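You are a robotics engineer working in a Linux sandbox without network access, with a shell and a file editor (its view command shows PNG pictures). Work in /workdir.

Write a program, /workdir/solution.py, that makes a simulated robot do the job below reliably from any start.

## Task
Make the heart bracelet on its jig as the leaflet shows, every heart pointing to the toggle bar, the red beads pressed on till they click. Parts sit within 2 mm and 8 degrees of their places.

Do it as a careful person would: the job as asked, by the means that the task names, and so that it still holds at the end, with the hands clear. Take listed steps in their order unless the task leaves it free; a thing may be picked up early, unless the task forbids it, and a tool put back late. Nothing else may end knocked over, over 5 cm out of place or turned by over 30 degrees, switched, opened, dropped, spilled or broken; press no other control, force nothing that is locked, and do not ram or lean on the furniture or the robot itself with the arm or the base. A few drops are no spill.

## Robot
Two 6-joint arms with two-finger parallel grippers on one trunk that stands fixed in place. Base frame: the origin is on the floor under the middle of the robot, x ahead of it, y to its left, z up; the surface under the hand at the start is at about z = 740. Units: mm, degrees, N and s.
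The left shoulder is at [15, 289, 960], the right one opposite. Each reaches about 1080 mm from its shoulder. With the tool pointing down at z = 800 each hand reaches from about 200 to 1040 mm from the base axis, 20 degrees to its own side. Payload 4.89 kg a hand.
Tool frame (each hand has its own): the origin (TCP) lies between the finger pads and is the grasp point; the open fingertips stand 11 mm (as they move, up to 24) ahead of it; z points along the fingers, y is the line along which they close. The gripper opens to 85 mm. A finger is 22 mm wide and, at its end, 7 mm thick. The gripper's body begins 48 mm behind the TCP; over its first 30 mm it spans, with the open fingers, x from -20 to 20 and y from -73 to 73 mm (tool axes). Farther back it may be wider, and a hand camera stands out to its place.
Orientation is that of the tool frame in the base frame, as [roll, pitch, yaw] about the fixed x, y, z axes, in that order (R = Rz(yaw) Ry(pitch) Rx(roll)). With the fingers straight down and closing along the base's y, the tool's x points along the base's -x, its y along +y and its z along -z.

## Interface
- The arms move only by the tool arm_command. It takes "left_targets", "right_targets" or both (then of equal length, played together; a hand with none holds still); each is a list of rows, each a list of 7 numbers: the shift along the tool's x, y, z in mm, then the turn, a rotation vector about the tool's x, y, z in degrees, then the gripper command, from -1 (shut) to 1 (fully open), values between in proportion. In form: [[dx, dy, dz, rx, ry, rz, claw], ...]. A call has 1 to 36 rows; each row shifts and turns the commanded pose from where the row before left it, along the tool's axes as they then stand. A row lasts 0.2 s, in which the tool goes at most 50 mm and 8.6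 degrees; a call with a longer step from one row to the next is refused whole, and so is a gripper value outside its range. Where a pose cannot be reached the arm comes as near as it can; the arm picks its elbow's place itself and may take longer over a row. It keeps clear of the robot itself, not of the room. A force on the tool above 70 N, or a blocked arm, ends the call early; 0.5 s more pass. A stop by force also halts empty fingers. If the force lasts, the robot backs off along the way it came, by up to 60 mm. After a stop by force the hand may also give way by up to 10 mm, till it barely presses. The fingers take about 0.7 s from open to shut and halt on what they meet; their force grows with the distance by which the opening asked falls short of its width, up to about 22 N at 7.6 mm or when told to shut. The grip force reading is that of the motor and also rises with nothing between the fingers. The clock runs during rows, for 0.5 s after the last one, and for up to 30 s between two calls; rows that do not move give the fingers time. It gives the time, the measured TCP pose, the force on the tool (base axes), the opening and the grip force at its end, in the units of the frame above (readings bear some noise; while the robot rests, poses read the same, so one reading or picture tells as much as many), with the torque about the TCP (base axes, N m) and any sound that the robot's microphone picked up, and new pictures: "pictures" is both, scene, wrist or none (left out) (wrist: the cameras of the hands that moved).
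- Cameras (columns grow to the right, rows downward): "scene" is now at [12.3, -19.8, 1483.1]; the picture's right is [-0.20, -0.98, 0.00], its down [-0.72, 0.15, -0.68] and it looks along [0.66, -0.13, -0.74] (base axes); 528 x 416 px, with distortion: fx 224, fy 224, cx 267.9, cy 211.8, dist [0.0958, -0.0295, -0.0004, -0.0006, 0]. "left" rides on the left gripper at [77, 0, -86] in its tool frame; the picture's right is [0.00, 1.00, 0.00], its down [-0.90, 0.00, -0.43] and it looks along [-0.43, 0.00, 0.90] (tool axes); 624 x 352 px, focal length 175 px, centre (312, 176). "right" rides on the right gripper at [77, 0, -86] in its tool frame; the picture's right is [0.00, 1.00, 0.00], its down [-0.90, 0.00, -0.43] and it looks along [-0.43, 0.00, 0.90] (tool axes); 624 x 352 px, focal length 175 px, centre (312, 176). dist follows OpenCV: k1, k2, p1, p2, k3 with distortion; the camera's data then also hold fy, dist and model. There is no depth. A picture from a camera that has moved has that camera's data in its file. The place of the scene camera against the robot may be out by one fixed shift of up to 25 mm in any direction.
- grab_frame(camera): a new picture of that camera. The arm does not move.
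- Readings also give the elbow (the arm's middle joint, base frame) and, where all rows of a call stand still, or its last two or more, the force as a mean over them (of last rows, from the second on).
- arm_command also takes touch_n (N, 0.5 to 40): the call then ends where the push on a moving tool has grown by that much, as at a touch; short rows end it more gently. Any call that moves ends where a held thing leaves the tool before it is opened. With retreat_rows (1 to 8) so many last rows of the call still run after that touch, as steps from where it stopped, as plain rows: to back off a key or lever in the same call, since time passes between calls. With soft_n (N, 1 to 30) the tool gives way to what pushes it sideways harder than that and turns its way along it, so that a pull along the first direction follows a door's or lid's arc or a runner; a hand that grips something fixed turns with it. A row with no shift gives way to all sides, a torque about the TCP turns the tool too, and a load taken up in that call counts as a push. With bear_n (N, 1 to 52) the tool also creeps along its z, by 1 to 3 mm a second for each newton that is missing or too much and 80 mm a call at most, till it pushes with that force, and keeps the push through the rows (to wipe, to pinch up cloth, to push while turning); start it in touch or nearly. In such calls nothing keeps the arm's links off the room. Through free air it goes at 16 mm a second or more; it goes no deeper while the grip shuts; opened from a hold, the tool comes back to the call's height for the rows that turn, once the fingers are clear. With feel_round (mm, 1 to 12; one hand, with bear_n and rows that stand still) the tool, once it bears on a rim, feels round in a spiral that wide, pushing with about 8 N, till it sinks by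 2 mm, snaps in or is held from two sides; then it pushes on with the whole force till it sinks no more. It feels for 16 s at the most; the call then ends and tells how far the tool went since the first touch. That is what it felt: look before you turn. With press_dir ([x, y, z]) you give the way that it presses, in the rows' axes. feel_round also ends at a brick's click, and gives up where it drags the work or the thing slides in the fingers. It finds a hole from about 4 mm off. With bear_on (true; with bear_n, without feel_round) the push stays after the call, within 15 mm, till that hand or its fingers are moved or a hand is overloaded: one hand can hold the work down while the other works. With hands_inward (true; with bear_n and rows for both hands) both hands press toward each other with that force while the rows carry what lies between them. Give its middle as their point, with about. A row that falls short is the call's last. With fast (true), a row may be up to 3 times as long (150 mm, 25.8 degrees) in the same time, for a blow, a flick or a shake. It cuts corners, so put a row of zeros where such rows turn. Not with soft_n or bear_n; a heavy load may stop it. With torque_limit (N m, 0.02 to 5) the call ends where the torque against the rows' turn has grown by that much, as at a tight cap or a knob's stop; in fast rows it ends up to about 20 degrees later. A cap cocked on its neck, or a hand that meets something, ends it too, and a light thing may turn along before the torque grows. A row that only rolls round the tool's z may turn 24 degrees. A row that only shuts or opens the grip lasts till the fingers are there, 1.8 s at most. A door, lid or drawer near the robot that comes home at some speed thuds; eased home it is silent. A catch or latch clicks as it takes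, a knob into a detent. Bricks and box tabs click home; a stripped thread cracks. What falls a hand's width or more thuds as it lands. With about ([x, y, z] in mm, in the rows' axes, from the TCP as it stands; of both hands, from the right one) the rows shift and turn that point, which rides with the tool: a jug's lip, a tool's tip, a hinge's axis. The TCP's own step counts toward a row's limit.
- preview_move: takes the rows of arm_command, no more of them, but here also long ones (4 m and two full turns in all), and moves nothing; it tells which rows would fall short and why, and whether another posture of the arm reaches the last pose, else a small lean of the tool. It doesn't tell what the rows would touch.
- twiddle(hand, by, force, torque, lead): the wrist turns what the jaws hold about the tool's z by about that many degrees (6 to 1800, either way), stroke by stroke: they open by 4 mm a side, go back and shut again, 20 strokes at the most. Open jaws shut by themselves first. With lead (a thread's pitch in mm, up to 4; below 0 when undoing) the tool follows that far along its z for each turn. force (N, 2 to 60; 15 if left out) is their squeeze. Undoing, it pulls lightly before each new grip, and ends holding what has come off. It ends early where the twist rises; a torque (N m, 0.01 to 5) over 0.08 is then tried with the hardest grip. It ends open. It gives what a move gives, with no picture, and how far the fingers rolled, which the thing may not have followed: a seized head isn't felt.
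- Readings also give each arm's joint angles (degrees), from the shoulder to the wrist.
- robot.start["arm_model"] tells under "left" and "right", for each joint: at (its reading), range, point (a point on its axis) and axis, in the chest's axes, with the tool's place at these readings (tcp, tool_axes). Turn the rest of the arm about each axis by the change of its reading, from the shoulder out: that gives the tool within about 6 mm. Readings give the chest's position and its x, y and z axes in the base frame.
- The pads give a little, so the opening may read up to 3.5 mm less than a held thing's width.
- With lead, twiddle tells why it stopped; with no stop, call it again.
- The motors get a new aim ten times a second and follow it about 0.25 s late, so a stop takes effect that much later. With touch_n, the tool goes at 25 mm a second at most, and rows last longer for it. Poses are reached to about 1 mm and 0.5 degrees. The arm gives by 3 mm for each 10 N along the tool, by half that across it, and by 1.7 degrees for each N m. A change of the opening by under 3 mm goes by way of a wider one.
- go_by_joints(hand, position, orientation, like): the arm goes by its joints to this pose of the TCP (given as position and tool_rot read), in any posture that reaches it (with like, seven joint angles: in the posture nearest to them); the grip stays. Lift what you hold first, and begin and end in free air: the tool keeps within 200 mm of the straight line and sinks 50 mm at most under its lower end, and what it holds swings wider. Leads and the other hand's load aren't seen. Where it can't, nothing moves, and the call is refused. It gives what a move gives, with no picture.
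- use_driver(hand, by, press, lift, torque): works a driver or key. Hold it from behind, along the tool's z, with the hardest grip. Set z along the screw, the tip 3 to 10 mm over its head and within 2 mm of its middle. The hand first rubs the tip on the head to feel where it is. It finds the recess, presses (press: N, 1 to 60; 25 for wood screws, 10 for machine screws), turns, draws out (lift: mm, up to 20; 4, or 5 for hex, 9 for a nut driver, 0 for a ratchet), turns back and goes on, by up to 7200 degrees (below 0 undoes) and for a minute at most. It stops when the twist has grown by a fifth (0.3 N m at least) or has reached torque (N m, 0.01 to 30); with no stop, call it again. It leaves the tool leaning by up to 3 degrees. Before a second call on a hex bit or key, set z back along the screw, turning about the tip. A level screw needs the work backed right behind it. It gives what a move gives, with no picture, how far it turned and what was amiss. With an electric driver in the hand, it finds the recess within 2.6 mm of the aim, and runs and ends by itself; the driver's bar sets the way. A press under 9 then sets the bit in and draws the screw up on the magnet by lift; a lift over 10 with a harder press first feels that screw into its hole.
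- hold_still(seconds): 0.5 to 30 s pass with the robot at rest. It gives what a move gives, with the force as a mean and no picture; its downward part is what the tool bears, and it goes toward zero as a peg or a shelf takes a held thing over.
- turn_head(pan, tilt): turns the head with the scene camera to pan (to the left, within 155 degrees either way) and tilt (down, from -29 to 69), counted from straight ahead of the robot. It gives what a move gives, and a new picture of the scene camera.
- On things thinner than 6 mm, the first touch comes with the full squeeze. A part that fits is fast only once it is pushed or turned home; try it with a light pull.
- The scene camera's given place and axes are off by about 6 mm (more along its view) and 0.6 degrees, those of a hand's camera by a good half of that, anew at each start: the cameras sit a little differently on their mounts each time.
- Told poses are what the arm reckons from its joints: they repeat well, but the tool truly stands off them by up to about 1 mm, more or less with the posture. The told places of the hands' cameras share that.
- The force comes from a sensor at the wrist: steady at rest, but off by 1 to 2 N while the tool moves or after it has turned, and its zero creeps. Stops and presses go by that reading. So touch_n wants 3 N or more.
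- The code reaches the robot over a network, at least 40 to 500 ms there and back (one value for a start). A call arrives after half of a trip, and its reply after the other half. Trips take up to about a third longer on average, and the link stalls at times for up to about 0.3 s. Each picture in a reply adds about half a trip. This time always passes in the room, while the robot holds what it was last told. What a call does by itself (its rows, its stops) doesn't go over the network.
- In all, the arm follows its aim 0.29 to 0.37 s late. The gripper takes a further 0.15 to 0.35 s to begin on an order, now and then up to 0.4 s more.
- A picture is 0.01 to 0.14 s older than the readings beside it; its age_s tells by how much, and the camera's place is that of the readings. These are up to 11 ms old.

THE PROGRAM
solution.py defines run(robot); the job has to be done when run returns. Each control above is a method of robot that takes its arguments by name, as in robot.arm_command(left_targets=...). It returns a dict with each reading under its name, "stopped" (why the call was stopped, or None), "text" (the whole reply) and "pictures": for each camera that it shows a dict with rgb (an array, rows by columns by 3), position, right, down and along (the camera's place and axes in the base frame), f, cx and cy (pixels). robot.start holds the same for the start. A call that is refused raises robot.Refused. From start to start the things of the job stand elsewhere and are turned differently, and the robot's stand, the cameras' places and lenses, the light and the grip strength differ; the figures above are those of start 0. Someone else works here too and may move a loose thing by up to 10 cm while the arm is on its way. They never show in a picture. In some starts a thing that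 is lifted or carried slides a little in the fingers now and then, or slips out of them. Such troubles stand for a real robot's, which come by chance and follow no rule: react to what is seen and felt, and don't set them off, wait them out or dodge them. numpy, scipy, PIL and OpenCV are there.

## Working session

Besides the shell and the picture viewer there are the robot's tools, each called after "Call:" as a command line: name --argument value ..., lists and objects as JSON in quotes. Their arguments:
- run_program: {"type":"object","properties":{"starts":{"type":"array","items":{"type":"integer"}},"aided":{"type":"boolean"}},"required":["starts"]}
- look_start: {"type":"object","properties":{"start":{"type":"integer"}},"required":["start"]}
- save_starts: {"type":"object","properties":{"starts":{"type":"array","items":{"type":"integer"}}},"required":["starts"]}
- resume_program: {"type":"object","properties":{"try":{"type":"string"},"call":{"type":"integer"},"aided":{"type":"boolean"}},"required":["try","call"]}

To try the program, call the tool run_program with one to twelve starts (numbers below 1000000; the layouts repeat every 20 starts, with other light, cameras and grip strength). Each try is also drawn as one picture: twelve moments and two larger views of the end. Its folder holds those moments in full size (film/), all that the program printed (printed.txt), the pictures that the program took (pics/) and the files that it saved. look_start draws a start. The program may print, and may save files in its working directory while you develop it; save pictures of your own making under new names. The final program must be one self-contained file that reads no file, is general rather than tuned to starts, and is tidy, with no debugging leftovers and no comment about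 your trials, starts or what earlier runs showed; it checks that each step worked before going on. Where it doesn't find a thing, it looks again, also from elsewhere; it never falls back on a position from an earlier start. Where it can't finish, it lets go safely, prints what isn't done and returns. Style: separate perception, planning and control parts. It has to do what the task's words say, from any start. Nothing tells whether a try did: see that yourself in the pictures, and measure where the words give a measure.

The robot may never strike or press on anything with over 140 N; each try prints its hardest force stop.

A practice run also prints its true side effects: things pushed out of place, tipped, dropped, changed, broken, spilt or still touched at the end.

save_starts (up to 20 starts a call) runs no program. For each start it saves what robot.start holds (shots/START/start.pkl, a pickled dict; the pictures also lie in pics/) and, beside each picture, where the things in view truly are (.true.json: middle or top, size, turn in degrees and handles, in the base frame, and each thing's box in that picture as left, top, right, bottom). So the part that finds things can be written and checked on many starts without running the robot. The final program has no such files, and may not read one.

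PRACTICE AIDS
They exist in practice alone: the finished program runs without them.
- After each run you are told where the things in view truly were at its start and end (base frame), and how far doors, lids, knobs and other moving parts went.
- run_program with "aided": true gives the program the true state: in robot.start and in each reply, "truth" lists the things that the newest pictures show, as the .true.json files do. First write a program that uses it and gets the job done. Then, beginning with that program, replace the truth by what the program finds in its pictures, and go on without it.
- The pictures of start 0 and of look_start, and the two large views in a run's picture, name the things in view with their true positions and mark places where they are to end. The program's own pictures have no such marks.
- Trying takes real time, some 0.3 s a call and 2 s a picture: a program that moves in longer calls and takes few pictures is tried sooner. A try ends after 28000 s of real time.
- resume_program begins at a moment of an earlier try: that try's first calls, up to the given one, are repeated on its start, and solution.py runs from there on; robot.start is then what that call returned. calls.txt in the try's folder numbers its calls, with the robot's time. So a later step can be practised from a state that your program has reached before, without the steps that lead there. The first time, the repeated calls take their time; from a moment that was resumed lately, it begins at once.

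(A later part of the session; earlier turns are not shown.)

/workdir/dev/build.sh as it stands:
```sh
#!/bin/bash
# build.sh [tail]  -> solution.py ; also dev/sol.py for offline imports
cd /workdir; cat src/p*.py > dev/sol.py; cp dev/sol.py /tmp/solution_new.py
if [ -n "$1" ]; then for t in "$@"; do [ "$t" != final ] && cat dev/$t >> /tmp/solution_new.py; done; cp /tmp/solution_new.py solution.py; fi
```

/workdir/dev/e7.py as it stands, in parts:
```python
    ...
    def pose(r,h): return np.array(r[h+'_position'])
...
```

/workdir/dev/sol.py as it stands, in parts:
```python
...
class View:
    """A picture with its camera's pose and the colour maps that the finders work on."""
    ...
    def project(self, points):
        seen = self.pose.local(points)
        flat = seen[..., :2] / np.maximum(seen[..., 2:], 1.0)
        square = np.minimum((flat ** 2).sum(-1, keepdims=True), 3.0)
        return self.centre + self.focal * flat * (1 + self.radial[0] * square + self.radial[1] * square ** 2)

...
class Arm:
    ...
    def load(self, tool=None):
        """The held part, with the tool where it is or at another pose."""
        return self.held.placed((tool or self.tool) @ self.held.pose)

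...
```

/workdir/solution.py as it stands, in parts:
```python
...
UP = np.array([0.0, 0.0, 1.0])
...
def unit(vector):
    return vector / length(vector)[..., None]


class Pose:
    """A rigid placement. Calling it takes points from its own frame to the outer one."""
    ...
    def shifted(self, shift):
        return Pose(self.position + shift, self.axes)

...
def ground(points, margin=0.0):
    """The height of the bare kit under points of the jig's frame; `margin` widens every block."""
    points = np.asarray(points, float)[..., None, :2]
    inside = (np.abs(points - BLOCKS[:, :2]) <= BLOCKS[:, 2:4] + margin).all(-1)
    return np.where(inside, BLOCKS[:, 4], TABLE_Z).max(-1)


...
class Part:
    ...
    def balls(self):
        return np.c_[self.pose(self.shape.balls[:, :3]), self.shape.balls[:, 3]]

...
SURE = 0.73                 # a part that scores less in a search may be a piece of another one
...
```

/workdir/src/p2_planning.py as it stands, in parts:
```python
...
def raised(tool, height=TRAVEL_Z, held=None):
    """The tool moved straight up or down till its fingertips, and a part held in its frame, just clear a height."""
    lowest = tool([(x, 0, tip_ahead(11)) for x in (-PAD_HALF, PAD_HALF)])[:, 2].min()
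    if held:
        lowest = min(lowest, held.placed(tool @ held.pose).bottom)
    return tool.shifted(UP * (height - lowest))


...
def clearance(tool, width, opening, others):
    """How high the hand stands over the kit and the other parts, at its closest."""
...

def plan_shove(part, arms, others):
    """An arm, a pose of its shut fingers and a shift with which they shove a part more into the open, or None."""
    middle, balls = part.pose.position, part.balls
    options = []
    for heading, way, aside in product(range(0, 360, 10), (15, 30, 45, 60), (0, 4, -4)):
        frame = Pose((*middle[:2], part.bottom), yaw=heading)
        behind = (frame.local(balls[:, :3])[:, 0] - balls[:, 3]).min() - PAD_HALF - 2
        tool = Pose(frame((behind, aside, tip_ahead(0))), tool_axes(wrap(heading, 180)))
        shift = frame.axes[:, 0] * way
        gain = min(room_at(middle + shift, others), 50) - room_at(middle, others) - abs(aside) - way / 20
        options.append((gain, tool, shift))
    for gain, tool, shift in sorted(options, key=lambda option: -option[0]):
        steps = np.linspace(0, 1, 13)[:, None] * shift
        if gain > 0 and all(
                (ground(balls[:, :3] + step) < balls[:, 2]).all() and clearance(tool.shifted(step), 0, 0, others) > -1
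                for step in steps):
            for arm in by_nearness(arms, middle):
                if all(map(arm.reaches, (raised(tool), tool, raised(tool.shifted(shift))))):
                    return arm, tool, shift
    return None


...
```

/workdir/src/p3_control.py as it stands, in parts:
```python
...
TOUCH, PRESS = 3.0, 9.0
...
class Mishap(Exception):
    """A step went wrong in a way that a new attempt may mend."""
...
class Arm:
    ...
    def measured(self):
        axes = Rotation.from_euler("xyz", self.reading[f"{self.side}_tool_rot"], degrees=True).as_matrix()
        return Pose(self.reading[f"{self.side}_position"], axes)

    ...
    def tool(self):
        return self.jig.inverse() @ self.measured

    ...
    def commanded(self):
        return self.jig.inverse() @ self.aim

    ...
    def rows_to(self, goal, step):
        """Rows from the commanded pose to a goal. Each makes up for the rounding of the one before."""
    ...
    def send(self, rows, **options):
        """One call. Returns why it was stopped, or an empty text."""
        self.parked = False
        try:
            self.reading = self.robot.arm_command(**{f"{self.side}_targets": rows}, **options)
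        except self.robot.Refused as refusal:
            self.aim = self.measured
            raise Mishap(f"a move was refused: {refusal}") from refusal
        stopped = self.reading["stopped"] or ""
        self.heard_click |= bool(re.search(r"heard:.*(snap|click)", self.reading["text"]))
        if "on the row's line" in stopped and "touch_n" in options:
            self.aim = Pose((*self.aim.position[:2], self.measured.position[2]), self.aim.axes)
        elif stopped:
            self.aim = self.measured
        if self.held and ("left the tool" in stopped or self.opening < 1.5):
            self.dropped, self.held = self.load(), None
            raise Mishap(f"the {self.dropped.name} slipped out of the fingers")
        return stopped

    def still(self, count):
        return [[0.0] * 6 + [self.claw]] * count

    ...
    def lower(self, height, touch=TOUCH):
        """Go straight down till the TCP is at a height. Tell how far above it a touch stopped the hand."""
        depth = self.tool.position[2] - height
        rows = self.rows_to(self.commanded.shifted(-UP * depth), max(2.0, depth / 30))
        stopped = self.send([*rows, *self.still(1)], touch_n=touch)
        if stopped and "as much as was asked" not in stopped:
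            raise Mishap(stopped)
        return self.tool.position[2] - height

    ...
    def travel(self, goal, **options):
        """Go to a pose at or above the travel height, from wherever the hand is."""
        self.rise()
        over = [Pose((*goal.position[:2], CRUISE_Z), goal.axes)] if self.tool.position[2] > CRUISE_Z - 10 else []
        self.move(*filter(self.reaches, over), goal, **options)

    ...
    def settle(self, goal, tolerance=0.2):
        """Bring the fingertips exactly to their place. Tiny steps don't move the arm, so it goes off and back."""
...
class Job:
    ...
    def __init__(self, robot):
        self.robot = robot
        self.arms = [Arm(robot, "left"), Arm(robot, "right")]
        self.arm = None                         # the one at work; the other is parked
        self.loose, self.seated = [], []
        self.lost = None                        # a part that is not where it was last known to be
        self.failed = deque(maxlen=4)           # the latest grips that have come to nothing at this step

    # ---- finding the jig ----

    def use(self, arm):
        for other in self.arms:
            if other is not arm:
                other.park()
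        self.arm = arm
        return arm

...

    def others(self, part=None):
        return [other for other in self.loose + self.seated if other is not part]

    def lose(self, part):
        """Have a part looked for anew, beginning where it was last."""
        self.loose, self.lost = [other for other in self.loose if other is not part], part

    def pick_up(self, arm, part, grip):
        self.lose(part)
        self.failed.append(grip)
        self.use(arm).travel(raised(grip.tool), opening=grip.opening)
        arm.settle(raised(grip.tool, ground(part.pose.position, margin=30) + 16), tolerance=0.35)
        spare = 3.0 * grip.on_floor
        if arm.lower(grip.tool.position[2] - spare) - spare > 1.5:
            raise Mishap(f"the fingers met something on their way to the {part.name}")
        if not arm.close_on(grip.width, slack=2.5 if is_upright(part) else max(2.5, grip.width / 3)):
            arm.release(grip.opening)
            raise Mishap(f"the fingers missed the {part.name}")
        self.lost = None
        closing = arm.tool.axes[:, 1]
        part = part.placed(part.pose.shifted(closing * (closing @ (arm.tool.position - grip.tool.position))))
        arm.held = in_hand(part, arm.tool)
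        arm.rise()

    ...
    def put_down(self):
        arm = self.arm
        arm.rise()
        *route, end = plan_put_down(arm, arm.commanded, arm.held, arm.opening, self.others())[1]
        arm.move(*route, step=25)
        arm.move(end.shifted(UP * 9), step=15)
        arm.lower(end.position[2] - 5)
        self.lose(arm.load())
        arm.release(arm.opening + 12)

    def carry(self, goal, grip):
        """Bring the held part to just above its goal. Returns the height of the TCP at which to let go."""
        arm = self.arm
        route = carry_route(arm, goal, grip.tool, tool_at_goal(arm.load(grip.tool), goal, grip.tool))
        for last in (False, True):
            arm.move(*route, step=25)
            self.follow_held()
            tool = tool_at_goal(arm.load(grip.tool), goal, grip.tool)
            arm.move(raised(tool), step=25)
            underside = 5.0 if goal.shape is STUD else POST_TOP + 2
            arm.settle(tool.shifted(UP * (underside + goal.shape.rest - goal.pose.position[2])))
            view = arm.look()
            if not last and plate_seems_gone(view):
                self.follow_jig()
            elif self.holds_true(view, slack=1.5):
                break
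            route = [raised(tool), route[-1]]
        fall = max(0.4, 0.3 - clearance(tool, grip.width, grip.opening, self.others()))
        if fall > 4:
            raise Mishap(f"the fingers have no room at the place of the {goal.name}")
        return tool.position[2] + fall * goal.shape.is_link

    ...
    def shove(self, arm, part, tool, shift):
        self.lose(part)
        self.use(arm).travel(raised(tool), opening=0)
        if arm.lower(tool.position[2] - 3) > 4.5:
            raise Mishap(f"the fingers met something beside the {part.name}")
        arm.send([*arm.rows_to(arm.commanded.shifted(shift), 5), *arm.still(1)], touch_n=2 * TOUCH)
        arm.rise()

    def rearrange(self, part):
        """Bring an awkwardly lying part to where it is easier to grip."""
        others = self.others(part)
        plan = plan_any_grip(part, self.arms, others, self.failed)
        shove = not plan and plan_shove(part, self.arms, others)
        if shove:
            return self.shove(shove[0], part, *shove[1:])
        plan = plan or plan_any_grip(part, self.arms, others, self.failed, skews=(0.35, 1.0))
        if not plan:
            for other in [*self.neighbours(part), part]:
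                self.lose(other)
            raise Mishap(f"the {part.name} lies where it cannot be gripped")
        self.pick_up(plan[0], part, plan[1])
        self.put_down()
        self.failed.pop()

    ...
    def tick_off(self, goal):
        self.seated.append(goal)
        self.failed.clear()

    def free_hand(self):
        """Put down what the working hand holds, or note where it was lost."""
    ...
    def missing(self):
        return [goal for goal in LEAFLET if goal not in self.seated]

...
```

```bash
cd /workdir; ls runs | tail -8; cat dev/tail_log.py; cat dev/xj.py dev/x4.py; cat dev/sh.sh; cat dev/rec.sh; R=$(ls -d runs/036*|head -1); echo $R; ls $R; grep -n -i "shove\|fell short" $R/full.txt $R/printed.txt | head -40
```

```text
035_start135
035_start140
035_start145
035_start154
035_start157
035_start47
035_start51
036_start50


# ---------------- development logging ----------------
import pickle, os, time, traceback
np.set_printoptions(precision=2, suppress=True, linewidth=200)
LOG = []
def ps(p):
    return 'None' if not p else f"[{p.name} {p.pose.position[0]:.1f},{p.pose.position[1]:.1f},{p.pose.position[2]:.1f} yaw {p.pose.yaw:.1f} tilt {p.pose.tilt:.0f} s{p.score:.2f}]"
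def truth_near(arm, part):
    key = {HEART: 'heart link', RING: 'ring', BAR: 'bar', STUD: 'stud', BEAD: 'bead'}[part.shape]
    ts = [t for t in arm.reading.get('truth', []) if key in t['name']]
    if not ts: return ''
    t = min(ts, key=lambda t: length(arm.jig.local(t['centre']) - part.pose.position))
    return f"truth {arm.jig.local(t['centre']).round(1)} yaw {t['yaw']} tilt {t['tilt']}"
JOB = []
def say(*a):
    j = JOB[0]; t = max(a_.reading['time'] for a_ in j.arms)
    print(f"t={t:.0f} c={NCALL[0]} {j.arm.side[0] if j.arm else '-'} v{len(LOG) - 1}", *a, flush=True)
NCALL = [0]
def hook(owner, name, after):
    old = getattr(owner, name) if isinstance(owner, type) else owner[name]
    def new(*a, **k):
        t = time.process_time(); r = old(*a, **k); after(r, time.process_time() - t, *a, **k); return r
    setattr(owner, name, new) if isinstance(owner, type) else owner.__setitem__(name, new)
def on_look(v, dt, arm, *a, **k):
    j = JOB[0]
    pic = dict(v.picture); pic['rgb'] = cv2.imencode('.png', pic['rgb'])[1]
    LOG.append(dict(picture=pic, pose=(v.pose.position, v.pose.axes), tool=(arm.tool.position, arm.tool.axes), jig=(arm.jig.position, arm.jig.axes),
                    side=arm.side, opening=arm.opening, truth=arm.reading.get('truth'), seated=[LEAFLET.index(g) for g in j.seated], time=arm.reading['time']))
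hook(Arm, 'look', on_look)
G = globals()
hook(Job, '__init__', lambda r, dt, j, *a: JOB.append(j))
hook(Job, 'register', lambda r, dt, j, arm: say('register', arm.jig.position, f'{arm.jig.yaw:.2f} {arm.jig.tilt:.2f} cpu {dt:.1f}'))
hook(G, 'spot_parts', lambda r, dt, v, m, *a: say('spot', np.round(m[:2]), f'cpu {dt:.1f}', ' '.join(f"[{p.colour[:3]} {p.shape.name[-4:]} {p.pose.position[0]:.0f},{p.pose.position[1]:.0f},{p.pose.position[2]:.0f} {p.score:.2f}]" for p in r)))
hook(G, 'examine', lambda r, dt, vs, g: say('examine', ps(g), '->', ps(r), truth_near(JOB[0].arm, r), f'cpu {dt:.1f}'))
hook(G, 'fit_held', lambda r, dt, v, p, *a: say(f'  held drift {drift(r, p):.2f} d={(r.pose.position - p.pose.position)[:2]} dyaw {wrap(r.pose.yaw - p.pose.yaw):.1f} s{r.score:.2f} at {p.pose.position.round(1)} o={JOB[0].arm.opening}', truth_near(JOB[0].arm, r)))
hook(G, 'jig_error', lambda r, dt, *a: say('jig_error', r and (r.position, round(r.yaw, 2))))
hook(G, 'find_plate', lambda r, dt, *a: say('find_plate', r and (r.position, round(r.yaw, 2))))
def on_plan(name):
    return lambda r, dt, *a, **k: say(name, r and f"{r[0].side} {r[1].tool.position} {yaw_and_lean(r[1].tool).round()} w{r[1].width:.1f} o{r[1].opening:.1f} bite {r[1].bite:.1f} ov {r[1].overlap:.1f} floor {r[1].on_floor}", f'cpu {dt:.1f}')
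hook(G, 'plan_direct', on_plan('plan_direct')); hook(G, 'plan_any_grip', on_plan('plan_any_grip'))
hook(Arm, 'lower', lambda r, dt, arm, h, *a, **k: say(f'  lower to {h:.1f} left {r:.2f} stop={bool(arm.reading["stopped"])} xy {arm.load().pose.position if arm.held else arm.tool.position} F {arm.reading[arm.side + "_force"]} click {arm.heard_click}'))
hook(Job, 'put_down', lambda r, dt, j: say('PUT DOWN', ps(j.lost), yaw_and_lean(j.arm.tool).round()))
hook(Arm, 'feel_for_hole', lambda r, dt, arm: say('  feel', r, arm.load().pose.position, str(arm.reading['stopped'])[30:110]))
hook(Job, 'shove', lambda r, dt, j, arm, p, t, sh: say('SHOVE', ps(p), t.position, sh, arm.tool.position, arm.reading['stopped']))
hook(Job, 'press_bead', lambda r, dt, j, g: say('PRESS', r))
START = int((re.findall(r'start(\d+)', os.getcwd()) or [0])[-1])
RNG = np.random.default_rng(START)
def inject(k):
    """Starts 900000+: open the fingers during some carries, to exercise the recovery."""
    arm = JOB[0].arm
    if START < 900000 or not arm or not arm.held or 'touch_n' in k or 'bear_n' in k: return False
    rows = k[arm.side + '_targets']
    moving = [i for i, r in enumerate(rows) if np.hypot(r[0], r[1]) > 10]
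    if len(moving) < 3 or RNG.random() > DROP_P: return False
    i = max(0, int(RNG.choice(moving)) - 1); g = float(2 * (arm.opening + 12) / 85 - 1)
    k[arm.side + '_targets'] = (rows[:i] + [r[:6] + [g] for r in rows[i:i + 4]] + [[0] * 6 + [g]] * 2)[:36]
    say('INJECT drop of', arm.held.name); return True
DROP_P = 0.2
class Counting:
    def __init__(s, robot): s._r = robot
    def __getattr__(s, n):
        v = getattr(s._r, n)
        if n in ('arm_command', 'turn_head', 'grab_frame', 'hold_still', 'go_by_joints'):
            def f(**k):
                inj = inject(k) if n == 'arm_command' else False
                r = v(**k); NCALL[0] += 1
                if inj: r['stopped'] = 'the held thing left the tool (injected)'
                for l in r['text'].split('\n'):
                    if l.startswith('heard') and 'snap' not in l: print('   ', l)
                return r
            return f
        return v
_run = run
def run(robot):
    import sys
    out, sys.stdout = sys.stdout, open('full.txt', 'w')
    try: _run(Counting(robot))
    except Exception: traceback.print_exc(file=sys.stdout)
    finally:
        pickle.dump(LOG, open('log.pkl', 'wb')); say('END cpu', round(time.process_time()), 'seated', len(JOB[0].seated))
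        sys.stdout.close(); sys.stdout = out; text = open('full.txt').read()
        print(text.count('Trying'), 'retries;', 'CRASH' * ('Traceback' in text), text[-30:].strip())


# ---- harness: a Job as it stood in a logged run (resume); needs tail_log.py before it ----
def nominal_kit():
    L=[Part(STUD,'gold',Pose((-55,-160-36*k,-19))) for k in range(6)]+[Part(HEART,c,Pose((x,y,-16.9))) for c,x,y in (('gold',25,285),('silver',25,165),('gold',-55,195),('copper',25,225),('copper',-55,255))]
    return L+[Part(RING,'gold',Pose((-55,315,-16.9))),Part(BAR,'gold',Pose((-53,135,-16.9)))]+[Part(BEAD,'red',Pose((25,-160-36*k,-13))) for k in range(6)]
class Resumed:
    def __init__(s, robot):
        s._r = robot; s.start = {**pickle.load(open('/workdir/shots/0/start.pkl', 'rb')), **{k: v for k, v in robot.start.items() if k != 'pictures'}}
    def __getattr__(s, n): return getattr(s._r, n)
def make_job(robot, run, index, seated):
    log = pickle.load(open(f'/workdir/runs/{run}/log.pkl', 'rb'))
    job = Job(Counting(Resumed(robot)))
    for arm in job.arms:
        e = [e for e in log[:index + 1] if e['side'] == arm.side][-1]
        arm.jig = Pose(*e['jig']); arm.mount = Pose(*e['tool']).inverse() @ Pose(*e['pose']); arm.claw = 2 * arm.opening / 85 - 1
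        arm.parked = arm.side != log[index]['side']
        if not arm.parked: job.arm = arm
    job.seated = list(LEAFLET[:seated]); job.loose = nominal_kit()[seated:]
    return job
def toss(job, goal, spot, yaw, lean, tips=None):
    """Pick the next part and let it fall at a spot, leaning."""
    part = job.locate(goal); arm, grip = plan_direct(part, goal, job.arms, job.others(part), []) or plan_any_grip(part, job.arms, job.others(part), [])
    job.pick_up(arm, part, grip)
    y0 = yaw_and_lean(grip.tool)[0]
    tool = Pose((0, 0, 0), tool_axes(y0 + yaw, lean)); tool = tool.shifted((np.array([*spot, 0]) - tool(arm.held.pose.position)) * LEVEL)
    arm.move(raised(tool, 25, arm.held)); 
    if tips is not None: arm.move(raised(tool, tips, arm.held))
    job.lost, arm.held = arm.load(), None
    arm.move(opening=arm.opening + 25, pause=3, picture=True); say('TOSSED', spot, yaw, lean, truth_near(arm, job.lost)); arm.rise()
def steps(job, count):
    """Go on with the job for so many steps."""
    want = LEAFLET[:len(job.seated) + count]
    job.missing = lambda: [g for g in want if g not in job.seated]
    try: job.assemble()
    except GiveUp as e: say('GAVE UP', e); return False
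    return True
def _run(robot): script(robot._r)
def lay(job, goal, spot, yaw, tips):
    """Pick the next upright part with one lean and let it go with another."""
    part = job.locate(goal)
    def plans():
        for arm, (first, second, turn_) in product(by_nearness(job.arms, part.pose.position), ((30, -55, 0), (-38, 46, 180))):
            for y in (0, 90, -90, 45, -45):
                for grip in grips_on(part, y, first, (6 * np.sign(first), 0), (4.5, 2.5), job.others(part)):
                    held = in_hand(part, grip.tool)
                    tool = Pose((0, 0, 0), tool_axes(wrap(yaw + turn_), second)); tool = tool.shifted((np.array([*spot, 0]) - tool(held.pose.position)) * LEVEL)
                    low = raised(tool, tips, held); low = low.shifted(UP * max(0, 1.5 - clearance(low, grip.width, grip.width + 12, job.others(part))))
                    if grip.bite > 3 and all(arm.reaches(t, 10) for t in (grip.tool, raised(grip.tool), low, raised(low, 25, held))): yield arm, grip, low
    arm, grip, low = next(plans())
    job.pick_up(arm, part, grip)
    arm.move(raised(low, 25, arm.held)); arm.move(low)
    job.lost, arm.held = arm.load(), None
    arm.move(opening=arm.opening + 12, pause=3); arm.rise(); say('LAID', spot, yaw)
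def lay_all(job, plan):
    for spot, yaw, tips in plan:
        goal = LEAFLET[len(job.seated)]
        for _ in range(3):
            try: job.free_hand(); lay(job, goal, spot, yaw, tips); break
            except Mishap as m: say('toss failed', m)
            except StopIteration: say('no toss'); break
        if not steps(job, 1): break
def drop(job, goal, spot, yaw, height, lean=0):
    part = job.locate(goal); arm, grip = plan_direct(part, goal, job.arms, job.others(part), [])
    job.pick_up(arm, part, grip); job.failed.clear()
    tool = Pose((0, 0, 0), tool_axes(yaw, lean)); tool = tool.shifted((np.array([*spot, 0]) - tool(arm.held.pose.position)) * LEVEL)
    arm.move(raised(tool, 25, arm.held), step=25); arm.move(raised(tool, height, arm.held))
    job.lose(arm.load()); arm.held = None; arm.move(opening=arm.opening + 8, pause=3); arm.rise(); say('TOSSED', goal.name, spot, yaw)
def mend(job, goal, rounds=8):
    for _ in range(rounds):
        try:
            part = job.locate(goal)
            if plan_direct(part, goal, job.arms, job.others(part), []): job.failed.clear(); return say('done: grippable')
            job.rearrange(part)
        except Mishap as m: print('Trying again:', m); job.take_bearings()
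    say('GAVE UP')
def script(robot):
    job = make_job(robot, f'026_start{START}', 15, 0)
    for k, spot, yaw, h in CASES:
        try: drop(job, LEAFLET[k], spot, yaw, h); mend(job, LEAFLET[k])
        except Exception as e: say('toss Error', repr(e))
CASES = [(7, (-56, 20), 50, -10), (11, (-52, -40), -26, -10), (12, (-95, 60), -60, 21), (7, (58, 60), 60, -10), (11, (-95, 120), 30, 21), (12, (-20, 195), 70, -10), (7, (-30, 20), 40, 10)]
#!/bin/bash
# sh.sh run [t0] [t1] : compact log between two robot times
grep -av '^\.\.\.' $(ls /workdir/runs/$1/full.txt /workdir/runs/$1/printed.txt 2>/dev/null | head -1) | grep -av "${X:-find_plate\|jig_error\|held drift\|plan_direct [lr]}" | sed -e 's/ cpu [0-9.]*//; s/ F \[.*\] click False//; s/ tilt 0//g; s/  */ /g; s/gold stud/stud/g; s/red bead/bead/g; s/ c=[0-9]*//' | awk -F'[= ]' -v a=${2:-0} -v b=${3:-99999} '/^t=/{t=$2} t>=a&&t<=b' | cut -c1-${W:-170}
#!/bin/bash
# recovery events only
W=400 /workdir/dev/sh.sh "$@" | grep -a "INJECT\|Trying\|any_grip\|PUT\|Stopped\|LAID\|TOSS\|toss\|shove\|SHOVE\|done\|GAVE\|Error\|examine .*\(-2[4-9]\.[0-9]\|tilt\)" | sed -e 's/examine \[[^]]*\] -> /ex /; s/plan_any_grip/any/; s/stopped in row.*left the tool.*/LEFT TOOL/; s/ v[0-9]* / /' | uniq -c | sed 's/^ *1 //' | cut -c1-${W:-150}
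runs/036_start50
calls.txt
film
film.png
full.txt
log.pkl
pics
printed.txt
solution.py
runs/036_start50/full.txt:226:t=1051 c=343 l v148 SHOVE [gold toggle bar 3.4,201.5,-28.9 yaw -98.4 tilt 0 s0.83] [ 27.79 197.25  -6.46] [-14.77   2.6    0.  ] [ 12.36 199.4   44.61] None
runs/036_start50/full.txt:233:Trying again: the left arm fell short by 14 mm
runs/036_start50/full.txt:242:t=1116 c=363 l v160 SHOVE [gold toggle bar -1.1,202.6,-28.9 yaw -113.0 tilt 0 s0.85] [-25.82 212.24  -6.46] [ 25.98 -15.     0.  ] [ -6.84 202.34  44.71] None
runs/036_start50/full.txt:249:Trying again: the left arm fell short by 55 mm
runs/036_start50/full.txt:259:Trying again: the left arm fell short by 56 mm
runs/036_start50/full.txt:277:Trying again: the left arm fell short by 57 mm
```

```bash
cd /workdir; sed -n 222,290p runs/036_start50/full.txt | cut -c1-260; echo; sed -n 340,372p runs/036_start50/calls.txt | cut -c1-330
```

```text
t=1031 c=339 l v148 examine [gold toggle bar 3.1,200.9,-28.9 yaw -98.4 tilt 0 s0.82] -> [gold toggle bar 3.4,201.5,-28.9 yaw -98.4 tilt 0 s0.83] truth [  3.4 203.  -29.2] yaw 80.0 tilt 180 cpu 0.1
t=1031 c=339 l v148 plan_direct None cpu 0.1
t=1031 c=339 l v148 plan_any_grip None cpu 8.6
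t=1048 c=341 l v148   lower to -9.5 left 3.28 stop=True xy [ 26.75 197.3   -6.19] F [-0.3, -1.5, -0.4] click False
t=1051 c=343 l v148 SHOVE [gold toggle bar 3.4,201.5,-28.9 yaw -98.4 tilt 0 s0.83] [ 27.79 197.25  -6.46] [-14.77   2.6    0.  ] [ 12.36 199.4   44.61] None
t=1053 c=344 l v149 spot [  3. 202.] cpu 0.8 [cop eart -55,255,-17 0.87] [gol eart -55,195,-17 0.87] [gol eart 25,284,-17 0.82] [cop eart 25,225,-17 0.80] [gol  bar -1,203,-29 0.88] [gol  bar 7,220,-17 0.59]
t=1056 c=346 l v151 examine [gold toggle bar -1.2,202.7,-28.9 yaw -112.7 tilt 0 s0.88] -> [gold toggle bar -1.1,202.7,-28.9 yaw -113.0 tilt 0 s0.86] truth [ -0.6 204.  -29.2] yaw 66.0 tilt 180 cpu 0.1
t=1059 c=348 l v153 examine [gold toggle bar 6.8,219.6,-16.9 yaw 62.8 tilt 0 s0.59] -> [gold toggle bar 6.9,219.3,-22.8 yaw 63.2 tilt 35 s0.65] truth [ -0.6 204.  -29.2] yaw 66.0 tilt 180 cpu 0.2
t=1059 c=348 l v153 plan_direct None cpu 0.1
t=1059 c=348 l v153 plan_any_grip None cpu 9.8
t=1078 c=350 l v153   lower to -9.5 left 4.48 stop=True xy [-25.82 211.6   -4.98] F [1.3, 0.0, -0.6] click False
Trying again: the left arm fell short by 14 mm
t=1083 c=353 l v154 find_plate (array([-0.52, -0.48,  0.  ]), np.float64(0.18))
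t=1085 c=354 l v155 jig_error (array([ 0.05, -0.3 ,  0.  ]), np.float64(0.08))
t=1087 c=355 l v156 spot [ -1. 203.] cpu 0.8 [gol eart -55,195,-17 0.88] [cop eart -55,254,-17 0.87] [cop eart 25,224,-17 0.82] [gol eart 25,284,-17 0.82] [gol  bar -1,202,-29 0.86] [gol  bar 8,220,-29 0.64]
t=1090 c=357 l v158 examine [gold toggle bar -1.4,202.2,-28.9 yaw -113.9 tilt 0 s0.86] -> [gold toggle bar -1.1,202.6,-28.9 yaw -113.0 tilt 0 s0.85] truth [ -0.6 204.  -29.2] yaw 66.0 tilt 180 cpu 0.1
t=1093 c=359 l v160 examine [gold toggle bar 8.3,219.9,-28.9 yaw 62.2 tilt 0 s0.64] -> [gold toggle bar 6.9,219.4,-22.9 yaw 64.2 tilt 34 s0.65] truth [ -0.6 204.  -29.2] yaw 66.0 tilt 180 cpu 0.2
t=1093 c=359 l v160 plan_direct None cpu 0.1
t=1093 c=359 l v160 plan_any_grip None cpu 10.0
t=1112 c=361 l v160   lower to -9.5 left 3.38 stop=True xy [-25.62 211.7   -6.08] F [-0.1, -0.5, 1.3] click False
t=1116 c=363 l v160 SHOVE [gold toggle bar -1.1,202.6,-28.9 yaw -113.0 tilt 0 s0.85] [-25.82 212.24  -6.46] [ 25.98 -15.     0.  ] [ -6.84 202.34  44.71] None
t=1117 c=364 l v161 spot [ -1. 203.] cpu 0.9 [gol eart -55,195,-17 0.87] [cop eart -55,255,-17 0.87] [cop eart 25,224,-17 0.83] [gol eart 25,284,-17 0.80] [gol  bar 7,200,-29 0.76]
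t=1121 c=366 l v163 examine [gold toggle bar 6.9,200.0,-28.9 yaw -90.9 tilt 0 s0.76] -> [gold toggle bar 7.2,199.9,-28.9 yaw -92.0 tilt 0 s0.84] truth [  7.4 201.  -29.2] yaw 86.0 tilt 180 cpu 0.1
t=1124 c=368 l v165 examine [gold toggle bar 6.9,219.4,-22.9 yaw 64.2 tilt 34 s0.65] -> [gold toggle bar 8.8,218.7,-23.4 yaw 81.0 tilt 33 s0.61] truth [  7.4 201.  -29.2] yaw 86.0 tilt 180 cpu 0.2
t=1124 c=368 l v165 plan_direct None cpu 0.2
t=1124 c=368 l v165 plan_any_grip None cpu 11.1
t=1144 c=370 l v165   lower to -9.5 left 3.27 stop=True xy [-16.95 195.79  -6.19] F [-0.2, -0.5, 1.1] click False
Trying again: the left arm fell short by 55 mm
t=1148 c=373 l v166 find_plate (array([-0.14, -0.67,  0.  ]), np.float64(0.11))
t=1150 c=374 l v167 jig_error (array([ 0.04, -0.34,  0.  ]), np.float64(0.06))
t=1152 c=375 l v168 spot [  7. 200.] cpu 0.8 [cop eart -55,255,-17 0.87] [gol eart -55,195,-17 0.86] [gol eart 25,284,-17 0.82] [cop eart 25,225,-17 0.81] [gol  bar 7,200,-29 0.85] [red bead 34,235,-25 0.57]
t=1156 c=377 l v170 examine [gold toggle bar 7.4,199.9,-28.9 yaw -90.1 tilt 0 s0.85] -> [gold toggle bar 7.9,199.9,-28.9 yaw -90.1 tilt 0 s0.85] truth [  8.4 201.  -29.2] yaw 88.0 tilt 180 cpu 0.1
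t=1159 c=379 l v172 examine [red bead 33.7,235.1,-25.0 yaw 1.5 tilt 0 s0.57] -> [red bead 39.2,214.1,-85.0 yaw 0.0 tilt 180 s0.14] truth [  24.7 -160.1  -13.4] yaw -90.0 tilt 0 cpu 0.1
t=1162 c=381 l v174 examine [gold toggle bar 8.8,218.7,-23.4 yaw 81.0 tilt 33 s0.61] -> [gold toggle bar 9.1,218.7,-23.5 yaw 84.3 tilt 34 s0.59] truth [  8.4 201.  -29.2] yaw 88.0 tilt 180 cpu 0.2
t=1162 c=381 l v174 plan_direct None cpu 0.2
t=1162 c=381 l v174 plan_any_grip None cpu 11.2
t=1181 c=383 l v174   lower to -9.5 left 3.17 stop=True xy [-16.65 195.69  -6.29] F [-0.2, -1.0, -0.1] click False
Trying again: the left arm fell short by 56 mm
t=1186 c=386 l v175 find_plate (array([-0.33, -0.41,  0.  ]), np.float64(0.26))
t=1188 c=387 l v176 jig_error (array([-0.18, -0.23,  0.  ]), np.float64(0.06))
t=1190 c=388 l v177 spot [  8. 200.] cpu 0.8 [cop eart -55,255,-17 0.88] [gol eart -55,195,-17 0.88] [gol eart 25,284,-17 0.81] [cop eart 25,225,-17 0.81] [gol  bar 8,200,-29 0.86]
t=1193 c=390 l v179 examine [gold toggle bar 7.6,199.9,-28.9 yaw -91.6 tilt 0 s0.86] -> [gold toggle bar 7.8,200.0,-28.9 yaw -90.5 tilt 0 s0.84] truth [  8.4 201.  -29.2] yaw 88.0 tilt 180 cpu 0.1
t=1196 c=392 l v181 examine [gold toggle bar 9.1,218.7,-23.5 yaw 84.3 tilt 34 s0.59] -> [gold toggle bar 9.1,218.6,-23.4 yaw 84.8 tilt 33 s0.59] truth [  8.4 201.  -29.2] yaw 88.0 tilt 180 cpu 0.2
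t=1196 c=392 l v181 plan_direct None cpu 0.2
t=1196 c=392 l v181 plan_any_grip left [  7.61 203.05  -4.97] [ 30. -40.] w26.9 o30.9 bite 1.7 ov -0.6 floor True cpu 11.3
t=1215 c=395 l v181   lower to -8.0 left 3.18 stop=True xy [  7.57 202.94  -4.78] F [0.0, 0.2, -0.3] click False
Trying again: the fingers missed the gold toggle bar
t=1222 c=399 l v182 find_plate (array([-0.15, -0.69,  0.  ]), np.float64(0.01))
t=1224 c=400 l v183 jig_error (array([ 0.17, -0.17,  0.  ]), np.float64(-0.0))
t=1226 c=401 l v184 spot [  8. 200.] cpu 0.8 [gol eart -55,195,-17 0.87] [cop eart -55,255,-17 0.87] [gol eart 26,284,-17 0.81] [cop eart 25,224,-17 0.81] [gol  bar 8,205,-29 0.83]
t=1230 c=403 l v186 examine [gold toggle bar 7.7,205.0,-28.9 yaw -104.2 tilt 0 s0.83] -> [gold toggle bar 8.2,205.3,-28.9 yaw -104.2 tilt 0 s0.73] truth [  8.4 206.  -29.2] yaw 74.0 tilt 180 cpu 0.1
t=1233 c=405 l v188 examine [gold toggle bar 9.1,218.6,-23.4 yaw 84.8 tilt 33 s0.59] -> [gold toggle bar 10.6,221.0,-22.8 yaw 97.5 tilt 55 s0.49] truth [  8.4 206.  -29.2] yaw 74.0 tilt 180 cpu 0.2
t=1233 c=405 l v188 plan_direct None cpu 0.1
t=1233 c=405 l v188 plan_any_grip None cpu 9.2
t=1250 c=407 l v188   lower to -9.5 left 3.28 stop=True xy [-16.33 205.89  -6.18] F [1.0, 1.0, 0.7] click False
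Trying again: the left arm fell short by 57 mm
t=1255 c=410 l v189 find_plate (array([-0.15, -0.71,  0.  ]), np.float64(0.04))
t=1257 c=411 l v190 jig_error (array([ 0.03, -0.05,  0.  ]), np.float64(0.03))
t=1257 c=411 l v190 GAVE UP
t=1259 c=412 l v191 spot [  8. 205.] cpu 0.9 [cop eart -55,255,-17 0.87] [gol eart -55,195,-17 0.87] [gol eart 25,284,-17 0.82] [cop eart 25,224,-17 0.81] [gol  bar 8,205,-29 0.81] [red bead 34,235,-25 0.59]
t=1263 c=414 l v193 examine [gold toggle bar 7.9,204.9,-28.9 yaw -103.8 tilt 0 s0.81] -> [gold toggle bar 8.2,205.4,-28.9 yaw -103.9 tilt 0 s0.73] truth [  8.4 206.  -29.2] yaw 74.0 tilt 180 cpu 0.1
t=1264 c=415 l v194 spot [-15. 250.] cpu 0.5 [cop eart -55,254,-17 0.88] [gol eart -55,195,-17 0.86] [gol eart 25,284,-17 0.81] [cop eart 25,224,-17 0.77] [gol  bar 8,206,-29 0.62]
t=1266 c=416 l v195 spot [-15. 125.] cpu 0.9 [gol eart -55,195,-17 0.86] [cop eart -55,254,-17 0.86] [sil eart -57,21,-29 0.85] [cop eart 25,224,-17 0.83] [gol  bar 8,205,-29 0.85] [gol  bar 11,225,-29 0.60]
t=1270 c=418 l v197 examine [gold toggle bar 11.0,224.6,-28.9 yaw 73.3 tilt 0 s0.60] -> [gold toggle bar 11.8,222.3,-22.9 yaw 76.2 tilt 47 s0.46] truth [  8.4 206.  -29.2] yaw 74.0 tilt 180 cpu 0.2
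t=1272 c=419 l v198 spot [ 85. 250.] cpu 0.6 [gol eart 26,285,-17 0.87] [cop eart 25,225,-17 0.80] [gol  bar 8,206,-29 0.73]
t=1274 c=420 l v199 spot [-15. 330.] cpu 0.5 [cop eart -54,255,-17 0.87] [gol eart 26,285,-17 0.83] [cop eart 25,225,-17 0.81] [gol  bar 8,206,-29 0.64]
t=1276 c=421 l v200 spot [-80. 250.] cpu 0.4 [gol eart -55,195,-17 0.83] [cop eart -55,255,-17 0.80]
t=1278 c=422 l v201 spot [ 85. 125.] cpu 1.3 [cop eart 25,224,-17 0.86] [gol  bar 8,205,-29 0.86]
t=1282 c=423 l v202 spot [-80. 125.] cpu 1.0 [cop eart -55,254,-17 0.84] [gol eart -55,194,-17 0.82] [sil eart -57,21,-29 0.77] [gol stud 10,216,-25 0.86]

340 953.4 s arm_command
341 955.0 s arm_command
342 956.6 s arm_command
343 960.5 s arm_command
344 962.7 s arm_command
345 964.3 s arm_command
346 966.1 s arm_command
347 967.6 s arm_command
348 969.1 s arm_command
349 970.6 s arm_command
350 973.0 s arm_command
351 974.5 s arm_command
352 975.9 s arm_command
353 977.0 s arm_command
354 979.9 s arm_command
355 981.6 s arm_command
356 983.1 s arm_command
357 986.1 s arm_command
358 987.2 s arm_command
359 989.1 s arm_command
360 990.6 s arm_command
361 993.5 s arm_command
362 995.6 s arm_command
363 997.2 s arm_command
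364 1009.1 s arm_command
365 1010.2 s arm_command
366 1014.1 s arm_command
367 1015.8 s arm_command
368 1017.5 s arm_command
369 1019.5 s arm_command
370 1021.2 s arm_command
371 1024.0 s arm_command
372 1025.5 s arm_command
```

```bash
cd /workdir; python - <<'EOF'
import re
p='src/p3_control.py'; s=open(p).read()
def rep(a,b):
    global s
    assert s.count(a)==1,(s.count(a),a); s=s.replace(a,b)
rep('''        if "on the row's line" in stopped and "touch_n" in options:
            self.aim = Pose((*self.aim.position[:2], self.measured.position[2]), self.aim.axes)
        elif stopped:
            self.aim = self.measured
''','''        if stopped:
            self.aim = self.measured
''')
rep('''        rows = self.rows_to(self.commanded.shifted(-UP * depth), max(2.0, depth / 30))
        stopped = self.send([*rows, *self.still(1)], touch_n=touch)
        if stopped and "as much as was asked" not in stopped:
            raise Mishap(stopped)
''','''        rows = [*self.rows_to(self.commanded.shifted(-UP * depth), max(2.0, depth / 30)), *self.still(1)]
        line = self.aim
        stopped = self.send(rows, touch_n=touch)
        if "on the row's line" in stopped:
            self.aim = Pose((*line.position[:2], self.measured.position[2]), line.axes)
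        if stopped and "as much as was asked" not in stopped:
            raise Mishap(stopped)
''')
rep('''    def others(self, part=None):
        return [other for other in self.loose + self.seated if other is not part]
''','''    def others(self, part):
        """The parts to keep clear of with one. Doubtful sightings beyond the number in the kit are left out."""
        room = Counter(goal.shape for goal in self.missing())
        room[part.shape] -= 1
        others = list(self.seated)
        for other in sorted(self.loose, key=lambda other: -other.score):
            if other is not part and (other.score >= SURE or room[other.shape] > 0):
                others.append(other)
                room[other.shape] -= 1
        return others
''')
rep("arm.held, arm.opening, self.others())[1]","arm.held, arm.opening, self.others(arm.held))[1]")
rep("grip.width, grip.opening, self.others()))","grip.width, grip.opening, self.others(goal)))")
rep('''        self.lose(part)
        self.use(arm).travel(raised(tool), opening=0)
        if arm.lower''','''        self.lose(part)
        self.shoves.append(shift)
        self.use(arm).travel(raised(tool), opening=0)
        arm.settle(raised(tool, ground(part.pose.position, margin=30) + 16), tolerance=0.35)
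        if arm.lower''')
rep("touch_n=2 * TOUCH)","touch_n=PRESS)")
rep("plan_shove(part, self.arms, others)","plan_shove(part, self.arms, others, self.shoves)")
rep('''        self.failed = deque(maxlen=4)           # the latest grips that have come to nothing at this step
''','''        self.failed = deque(maxlen=4)           # the latest grips that have come to nothing at this step
        self.shoves = deque(maxlen=2)           # and the latest shoves
''')
rep('''        self.failed.clear()
''','''        self.failed.clear()
        self.shoves.clear()
''')
open(p,'w').write(s)
p='src/p2_planning.py'; s=open(p).read()
rep("def plan_shove(part, arms, others):","def plan_shove(part, arms, others, earlier):")
rep('''        options.append((gain, tool, shift))
''','''        if all(unit(shift) @ unit(before) < 0.9 for before in earlier):
            options.append((gain, tool, shift))
''')
rep('''        if gain > 0 and all(
                (ground(balls[:, :3] + step) < balls[:, 2]).all() and clearance(tool.shifted(step), 0, 0, others) > -1
                for step in steps):
''','''        if gain > 0 and all(
                (ground(balls[:, :3] + step) < balls[:, 2]).all() and clearance(tool.shifted(step), 0, 5, others) > -1
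                for step in steps):
''')
open(p,'w').write(s)
EOF
cat > dev/x5.py <<'EOF'
CASES = [(13, (-95, -60), 0, 21), (14, (-60, 0), 0, 21), (15, (-20, -200), 0, 21), (16, (-25, 40), 0, 21), (17, (-95, -200), 0, 21)]
EOF
grep -n "others()" src/*.py dev/xj.py dev/x4.py; dev/build.sh tail_log.py xj.py x4.py x5.py; python -c "import ast;ast.parse(open('solution.py').read())"; awk 'length>120{print FILENAME": "FNR}' src/*.py; ls runs | grep -c .; grep -c . runs/035_start47/calls.txt
```

```text
src/p1_perception.py: 182
src/p2_planning.py: 324
72
456
```

Call:
resume_program --try "026_start50" --call 36 --aided true

```text
start 50: the program ran to its end; ended at 481 s after 180 calls; force stops 0; side effects: none; picture: runs/037_start50/film.png
truly, at the start (base frame, mm): gold heart link middle [815.0, 355.0, 762.0], turned -180.0 degrees; copper heart link middle [815.0, 295.0, 762.0], turned -180.0 degrees; silver heart link middle [815.0, 235.0, 762.0], turned -180.0 degrees; copper heart link middle [735.0, 325.0, 762.0], turned -180.0 degrees; gold heart link middle [735.0, 265.0, 762.0], turned -180.0 degrees; toggle bar middle [737.0, 205.0, 762.0], turned -180.0 degrees
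truly, at the end (base frame, mm): link stud middle [735.0, -90.0, 765.0], turned -90.0 degrees; link stud middle [735.0, -126.0, 765.0], turned -90.0 degrees; link stud middle [735.0, -162.0, 765.0], turned -90.0 degrees; link stud middle [735.0, -198.0, 765.0], turned -90.0 degrees; link stud middle [735.0, -234.0, 765.0], turned -90.0 degrees; link stud middle [735.0, -270.0, 765.0], turned -90.0 degrees; copper heart link middle [815.0, 295.0, 762.0], turned -180.0 degrees; silver heart link middle [815.0, 235.0, 762.0], turned -180.0 degrees; gold heart link middle [735.0, 265.0, 762.0], turned -180.0 degrees; toggle bar middle [737.0, 205.0, 762.0], turned -180.0 degrees; cap bead middle [697.0, -130.0, 754.0], turned -117.0 degrees; cap bead middle [815.0, -126.0, 766.0], turned -90.0 degrees; cap bead middle [815.0, -162.0, 766.0], turned -90.0 degrees; cap bead middle [815.0, -198.0, 766.0], turned -90.0 degrees; cap bead middle [815.0, -234.0, 766.0], turned -90.0 degrees; cap bead middle [815.0, -270.0, 766.0], turned -90.0 degrees
0 retries;  180 l v45 END cpu 56 seated 0
```

```bash
cd /workdir; W=200 dev/sh.sh 037_start50 | grep -v "lower\|spot" | head -70
```

```text
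t=85 r v1 examine [bead 25.0,-160.0,-13.0 yaw 0.0 s1.00] -> [bead 24.3,-160.7,-13.0 yaw 4.0 s0.87] truth [ 24.2 -160.5 -13.2] yaw -90.0
t=100 r v1 TOSSED bead (-95, -60) 0
t=105 r v4 examine [bead -94.8,-60.2,-25.0 yaw -0.2 s0.86] -> [bead -94.9,-60.4,-25.0 yaw 0.2 s0.86] truth [-95.5 -60.1 -25.1] yaw -91.0
t=105 r v4 done: grippable
t=108 r v6 examine [bead -94.9,-60.4,-25.0 yaw 0.2 s0.86] -> [bead -94.9,-60.2,-25.0 yaw 6.2 s0.85] truth [-95.5 -60.1 -25.1] yaw -91.0
t=132 l v6 TOSSED bead (-60, 0) 0
t=137 l v9 examine [bead -60.9,-20.6,-25.0 yaw 1.1 s0.85] -> [bead -60.7,-20.0,-25.0 yaw 0.0 tilt 180 s0.86] truth [-61.1 -19.9 -25.3] yaw 87.0 tilt 180
t=137 l v9 plan_direct None
t=137 l v9 plan_any_grip left [-65.73 -20.03 -4.4 ] [-0. 0.] w12.0 o21.0 bite 3.4 ov 6.0 floor False
t=163 l v9 PUT DOWN [bead -94.6,0.0,-22.2 yaw 89.7 tilt 118 s0.86] [ 90. -62.]
t=170 l v12 examine [bead -95.0,3.9,-25.0 yaw -1.3 s0.85] -> [bead -95.0,4.1,-24.0 yaw 90.0 tilt 90 s0.87] truth [-95. 4.1 -24.3] yaw -178.0 tilt 90
t=170 l v12 plan_direct None
t=170 l v12 plan_any_grip left [-94.95 9.07 -3.4 ] [-90. 0.] w12.0 o21.0 bite 3.4 ov 6.0 floor False
t=199 l v12 PUT DOWN [bead -95.1,45.0,-23.2 yaw 89.8 tilt 28 s0.87] [-90. -62.]
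t=206 l v15 examine [bead -95.6,44.8,-25.0 yaw -0.2 s0.89] -> [bead -95.2,45.1,-25.0 yaw 1.0 s0.88] truth [-94.9 45.1 -24.3] yaw 163.0 tilt 145
t=206 l v15 done: grippable
t=209 l v17 examine [bead -95.2,45.1,-25.0 yaw 1.0 s0.88] -> [bead -95.2,45.1,-25.0 yaw 6.3 s0.86] truth [-94.9 45.1 -24.3] yaw 163.0 tilt 145
t=224 l v17 TOSSED bead (-20, -200) 0
t=237 r v20 examine [bead -12.5,-191.2,-25.0 yaw -0.1 s0.90] -> [bead -12.5,-191.1,-24.0 yaw 30.0 tilt 90 s0.86] truth [ -12.9 -191.4 -24.2] yaw 119.0 tilt 86
t=237 r v20 plan_direct None
t=237 r v20 plan_any_grip right [ -8.76 -188.93 -3.85] [ 30. -12.] w12.0 o21.0 bite 3.4 ov 11.0 floor True
t=268 r v20 PUT DOWN [bead -95.1,-89.8,-19.3 yaw 0.2 tilt 32 s0.86] [ 0. 46.]
t=274 r v23 examine [bead -98.9,-90.2,-25.0 yaw -0.2 s0.88] -> [bead -99.1,-90.1,-25.0 yaw 0.0 tilt 180 s0.85] truth [-99.6 -90.1 -25.1] yaw 116.0 tilt 180
t=274 r v23 plan_direct None
t=274 r v23 plan_any_grip left [-104.11 -90.06 -4.4 ] [-0. 0.] w12.0 o21.0 bite 3.4 ov 6.0 floor False
t=316 l v23 PUT DOWN [bead -95.3,-0.3,-22.7 yaw 90.4 tilt 118 s0.85] [ 90. -62.]
t=324 l v26 examine [bead -90.6,3.3,-25.0 yaw -0.2 s0.84] -> [bead -90.6,3.3,-24.0 yaw 84.0 tilt 90 s0.86] truth [-90. 3.1 -24.3] yaw 175.0 tilt 86
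t=324 l v26 plan_direct None
t=324 l v26 plan_any_grip left [-90.05 8.31 -3.4 ] [-96. 0.] w12.0 o21.0 bite 3.4 ov 6.0 floor False
t=352 l v26 PUT DOWN [bead -94.6,45.2,-23.2 yaw 89.9 tilt 28 s0.86] [-90. -62.]
t=360 l v29 examine [bead -94.6,41.6,-25.0 yaw -0.7 s0.85] -> [bead -94.4,42.0,-25.0 yaw 0.0 tilt 180 s0.84] truth [-94.9 42.1 -25.3] yaw -155.0 tilt 180
t=360 l v29 plan_direct None
t=360 l v29 plan_any_grip left [-99.42 41.98 -4.4 ] [-0. 0.] w12.0 o21.0 bite 3.4 ov 6.0 floor False
t=390 l v29 PUT DOWN [bead -95.0,45.6,-23.7 yaw -90.4 tilt 118 s0.84] [-90. -62.]
t=398 l v32 examine [bead -95.1,41.4,-25.0 yaw -1.1 s0.88] -> [bead -95.0,41.5,-24.0 yaw 84.0 tilt 90 s0.85] truth [-94.9 42.1 -24.3] yaw -171.0 tilt 86
t=398 l v32 plan_direct None
t=398 l v32 plan_any_grip left [-94.52 46.44 -3.4 ] [-96. 0.] w12.0 o21.0 bite 3.4 ov 6.0 floor False
t=428 l v32 PUT DOWN [bead -94.9,44.7,-22.9 yaw 90.3 tilt 28 s0.85] [-90. -62.]
t=435 l v35 examine [bead -95.1,42.3,-25.0 yaw -0.1 s0.88] -> [bead -95.0,42.4,-25.0 yaw 0.6 s0.87] truth [-94.9 43.1 -25.3] yaw -113.0
t=435 l v35 done: grippable
t=438 l v37 examine [bead -95.0,42.4,-25.0 yaw 0.6 s0.87] -> [bead -95.1,42.2,-25.0 yaw 3.5 s0.86] truth [-94.9 43.1 -25.3] yaw -113.0
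t=452 l v37 TOSSED bead (-25, 40) 0
t=457 l v40 examine [bead -25.3,39.2,-11.0 yaw 0.2 s0.83] -> [bead -25.2,39.1,-11.0 yaw 0.4 s0.85] truth [-24.9 40. -11.3] yaw -114.0
t=457 l v40 done: grippable
t=460 l v42 examine [bead -25.2,39.1,-11.0 yaw 0.4 s0.85] -> [bead -25.2,39.0,-11.0 yaw -6.4 s0.87] truth [-24.9 40. -11.3] yaw -114.0
t=476 l v42 TOSSED bead (-95, -200) 0
t=481 l v45 examine [bead -93.8,-200.4,-25.0 yaw 0.8 s0.86] -> [bead -94.1,-200.3,-25.0 yaw -0.2 s0.87] truth [ -93.4 -199.9 -25.4] yaw -117.0
t=481 l v45 done: grippable
t=481 l v45 END seated 0
```

```bash
cd /workdir; cat dev/dl.py | head -40; cat > dev/b9.py <<'EOF'
import sys,pickle,cv2,numpy as np
sys.path.insert(0,'dev'); from sol import *
log=pickle.load(open('runs/037_start50/log.pkl','rb'))
def view(i):
    e=log[i]; p=dict(e['picture']); p['rgb']=cv2.imdecode(p['rgb'],1); return View(p,Pose(*e['pose']))
cases=[(4,(-94.9,-60.4)),(9,(-60.7,-20)),(12,(-95,4.1)),(15,(-95.2,45.1)),(20,(-12.5,-191.1)),(23,(-99.1,-90.1)),(26,(-90.6,3.3)),(32,(-95,41.5)),(35,(-95,42.4))]
cols=[]
for i,xy in cases:
    col=[]
    for j in (i-1,i):
        v=view(j); u=v.project(np.array([*xy,-25.]))
        c=cv2.getRectSubPix(v.rgb,(24,24),tuple(map(float,u))); col.append(cv2.resize(c,None,fx=6,fy=6,interpolation=cv2.INTER_CUBIC))
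    cols.append(np.vstack(col))
cv2.imwrite('pics/a.png',np.hstack(cols)[...,::-1])
EOF
python dev/b9.py
```

```text
import sys,pickle,time; sys.path.insert(0,'/workdir/dev')
from sol import *
import lg
np.set_printoptions(precision=2, suppress=True, linewidth=200)
_c={}
import os
def textof(run):
    p=f'/workdir/runs/{run}/full.txt'; return p if os.path.exists(p) else f'/workdir/runs/{run}/printed.txt'
def logof(run):
    if run not in _c: _c[run]=pickle.load(open(f'/workdir/runs/{run}/log.pkl','rb'))
    return _c[run]
def view(run,i):
    e=logof(run)[i];p=dict(e['picture']);p['rgb']=cv2.imdecode(p['rgb'],1)
    v=View(p,Pose(*e['pose']));v.tool=Pose(*e['tool']);v.jig=Pose(*e['jig']);v.opening=e['opening'];v.truth=e['truth'];v.seated=[LEAFLET[k] for k in e['seated']];v.side=e['side']
    return v
def zoom(v,pt,w=40,s=8,part=None,img=None):
    u=v.project(np.array(pt,float))
    im=v.rgb if img is None else np.dstack([(np.clip(img,0,1)*255).astype(np.uint8)]*3)
    o=lg.crop(im,u[0],u[1],w,w,s,rot=False)
    if part is not None:
        b=part.balls;c=(v.project(b[:,:3])-u+w/2)*s;r=b[:,3]*v.focal[0]/v.pose.local(b[:,:3])[:,2]*s
        m=np.zeros(o.shape[:2],np.uint8)
        for cc,rr in zip(c,r): cv2.circle(m,(int(cc[0]*16),int(cc[1]*16)),int(rr*16),255,-1,cv2.LINE_8,4)
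        cv2.drawContours(o,cv2.findContours(m,cv2.RETR_LIST,cv2.CHAIN_APPROX_NONE)[0],-1,(0,255,0),1)
    return o
import re
def exams(run):
    out=[]
    for l in open(textof(run)):
        m=re.search(r'v(\d+) examine \[(\w*) ([a-z ]+) ([-\d.]+),([-\d.]+),([-\d.]+) yaw ([-\d.]+) tilt (\d+).*?-> \[.*? ([-\d.]+),([-\d.]+),([-\d.]+) yaw ([-\d.]+) tilt (\d+) s([-\d.]+)\](?: truth \[(.*?)\] yaw ([-\d.]+) tilt (\d+))?',l)
        if m:
            sh={s.name:s for s in (HEART,RING,BAR,STUD,BEAD)}[m[3]]
            g=Part(sh,m[2],Pose([float(m[k]) for k in (4,5,6)],yaw=float(m[7])))
            r=Part(sh,m[2],Pose([float(m[k]) for k in (9,10,11)],yaw=float(m[12])),float(m[14]))
            t=(np.array(m[15].split(),float),float(m[16]),int(m[17])) if m[15] else None
            out.append((int(m[1]),g,r,t))
    return out
def helds(run):
    """(view index, believed part) for every fit_held line"""
    out=[];last=None
```

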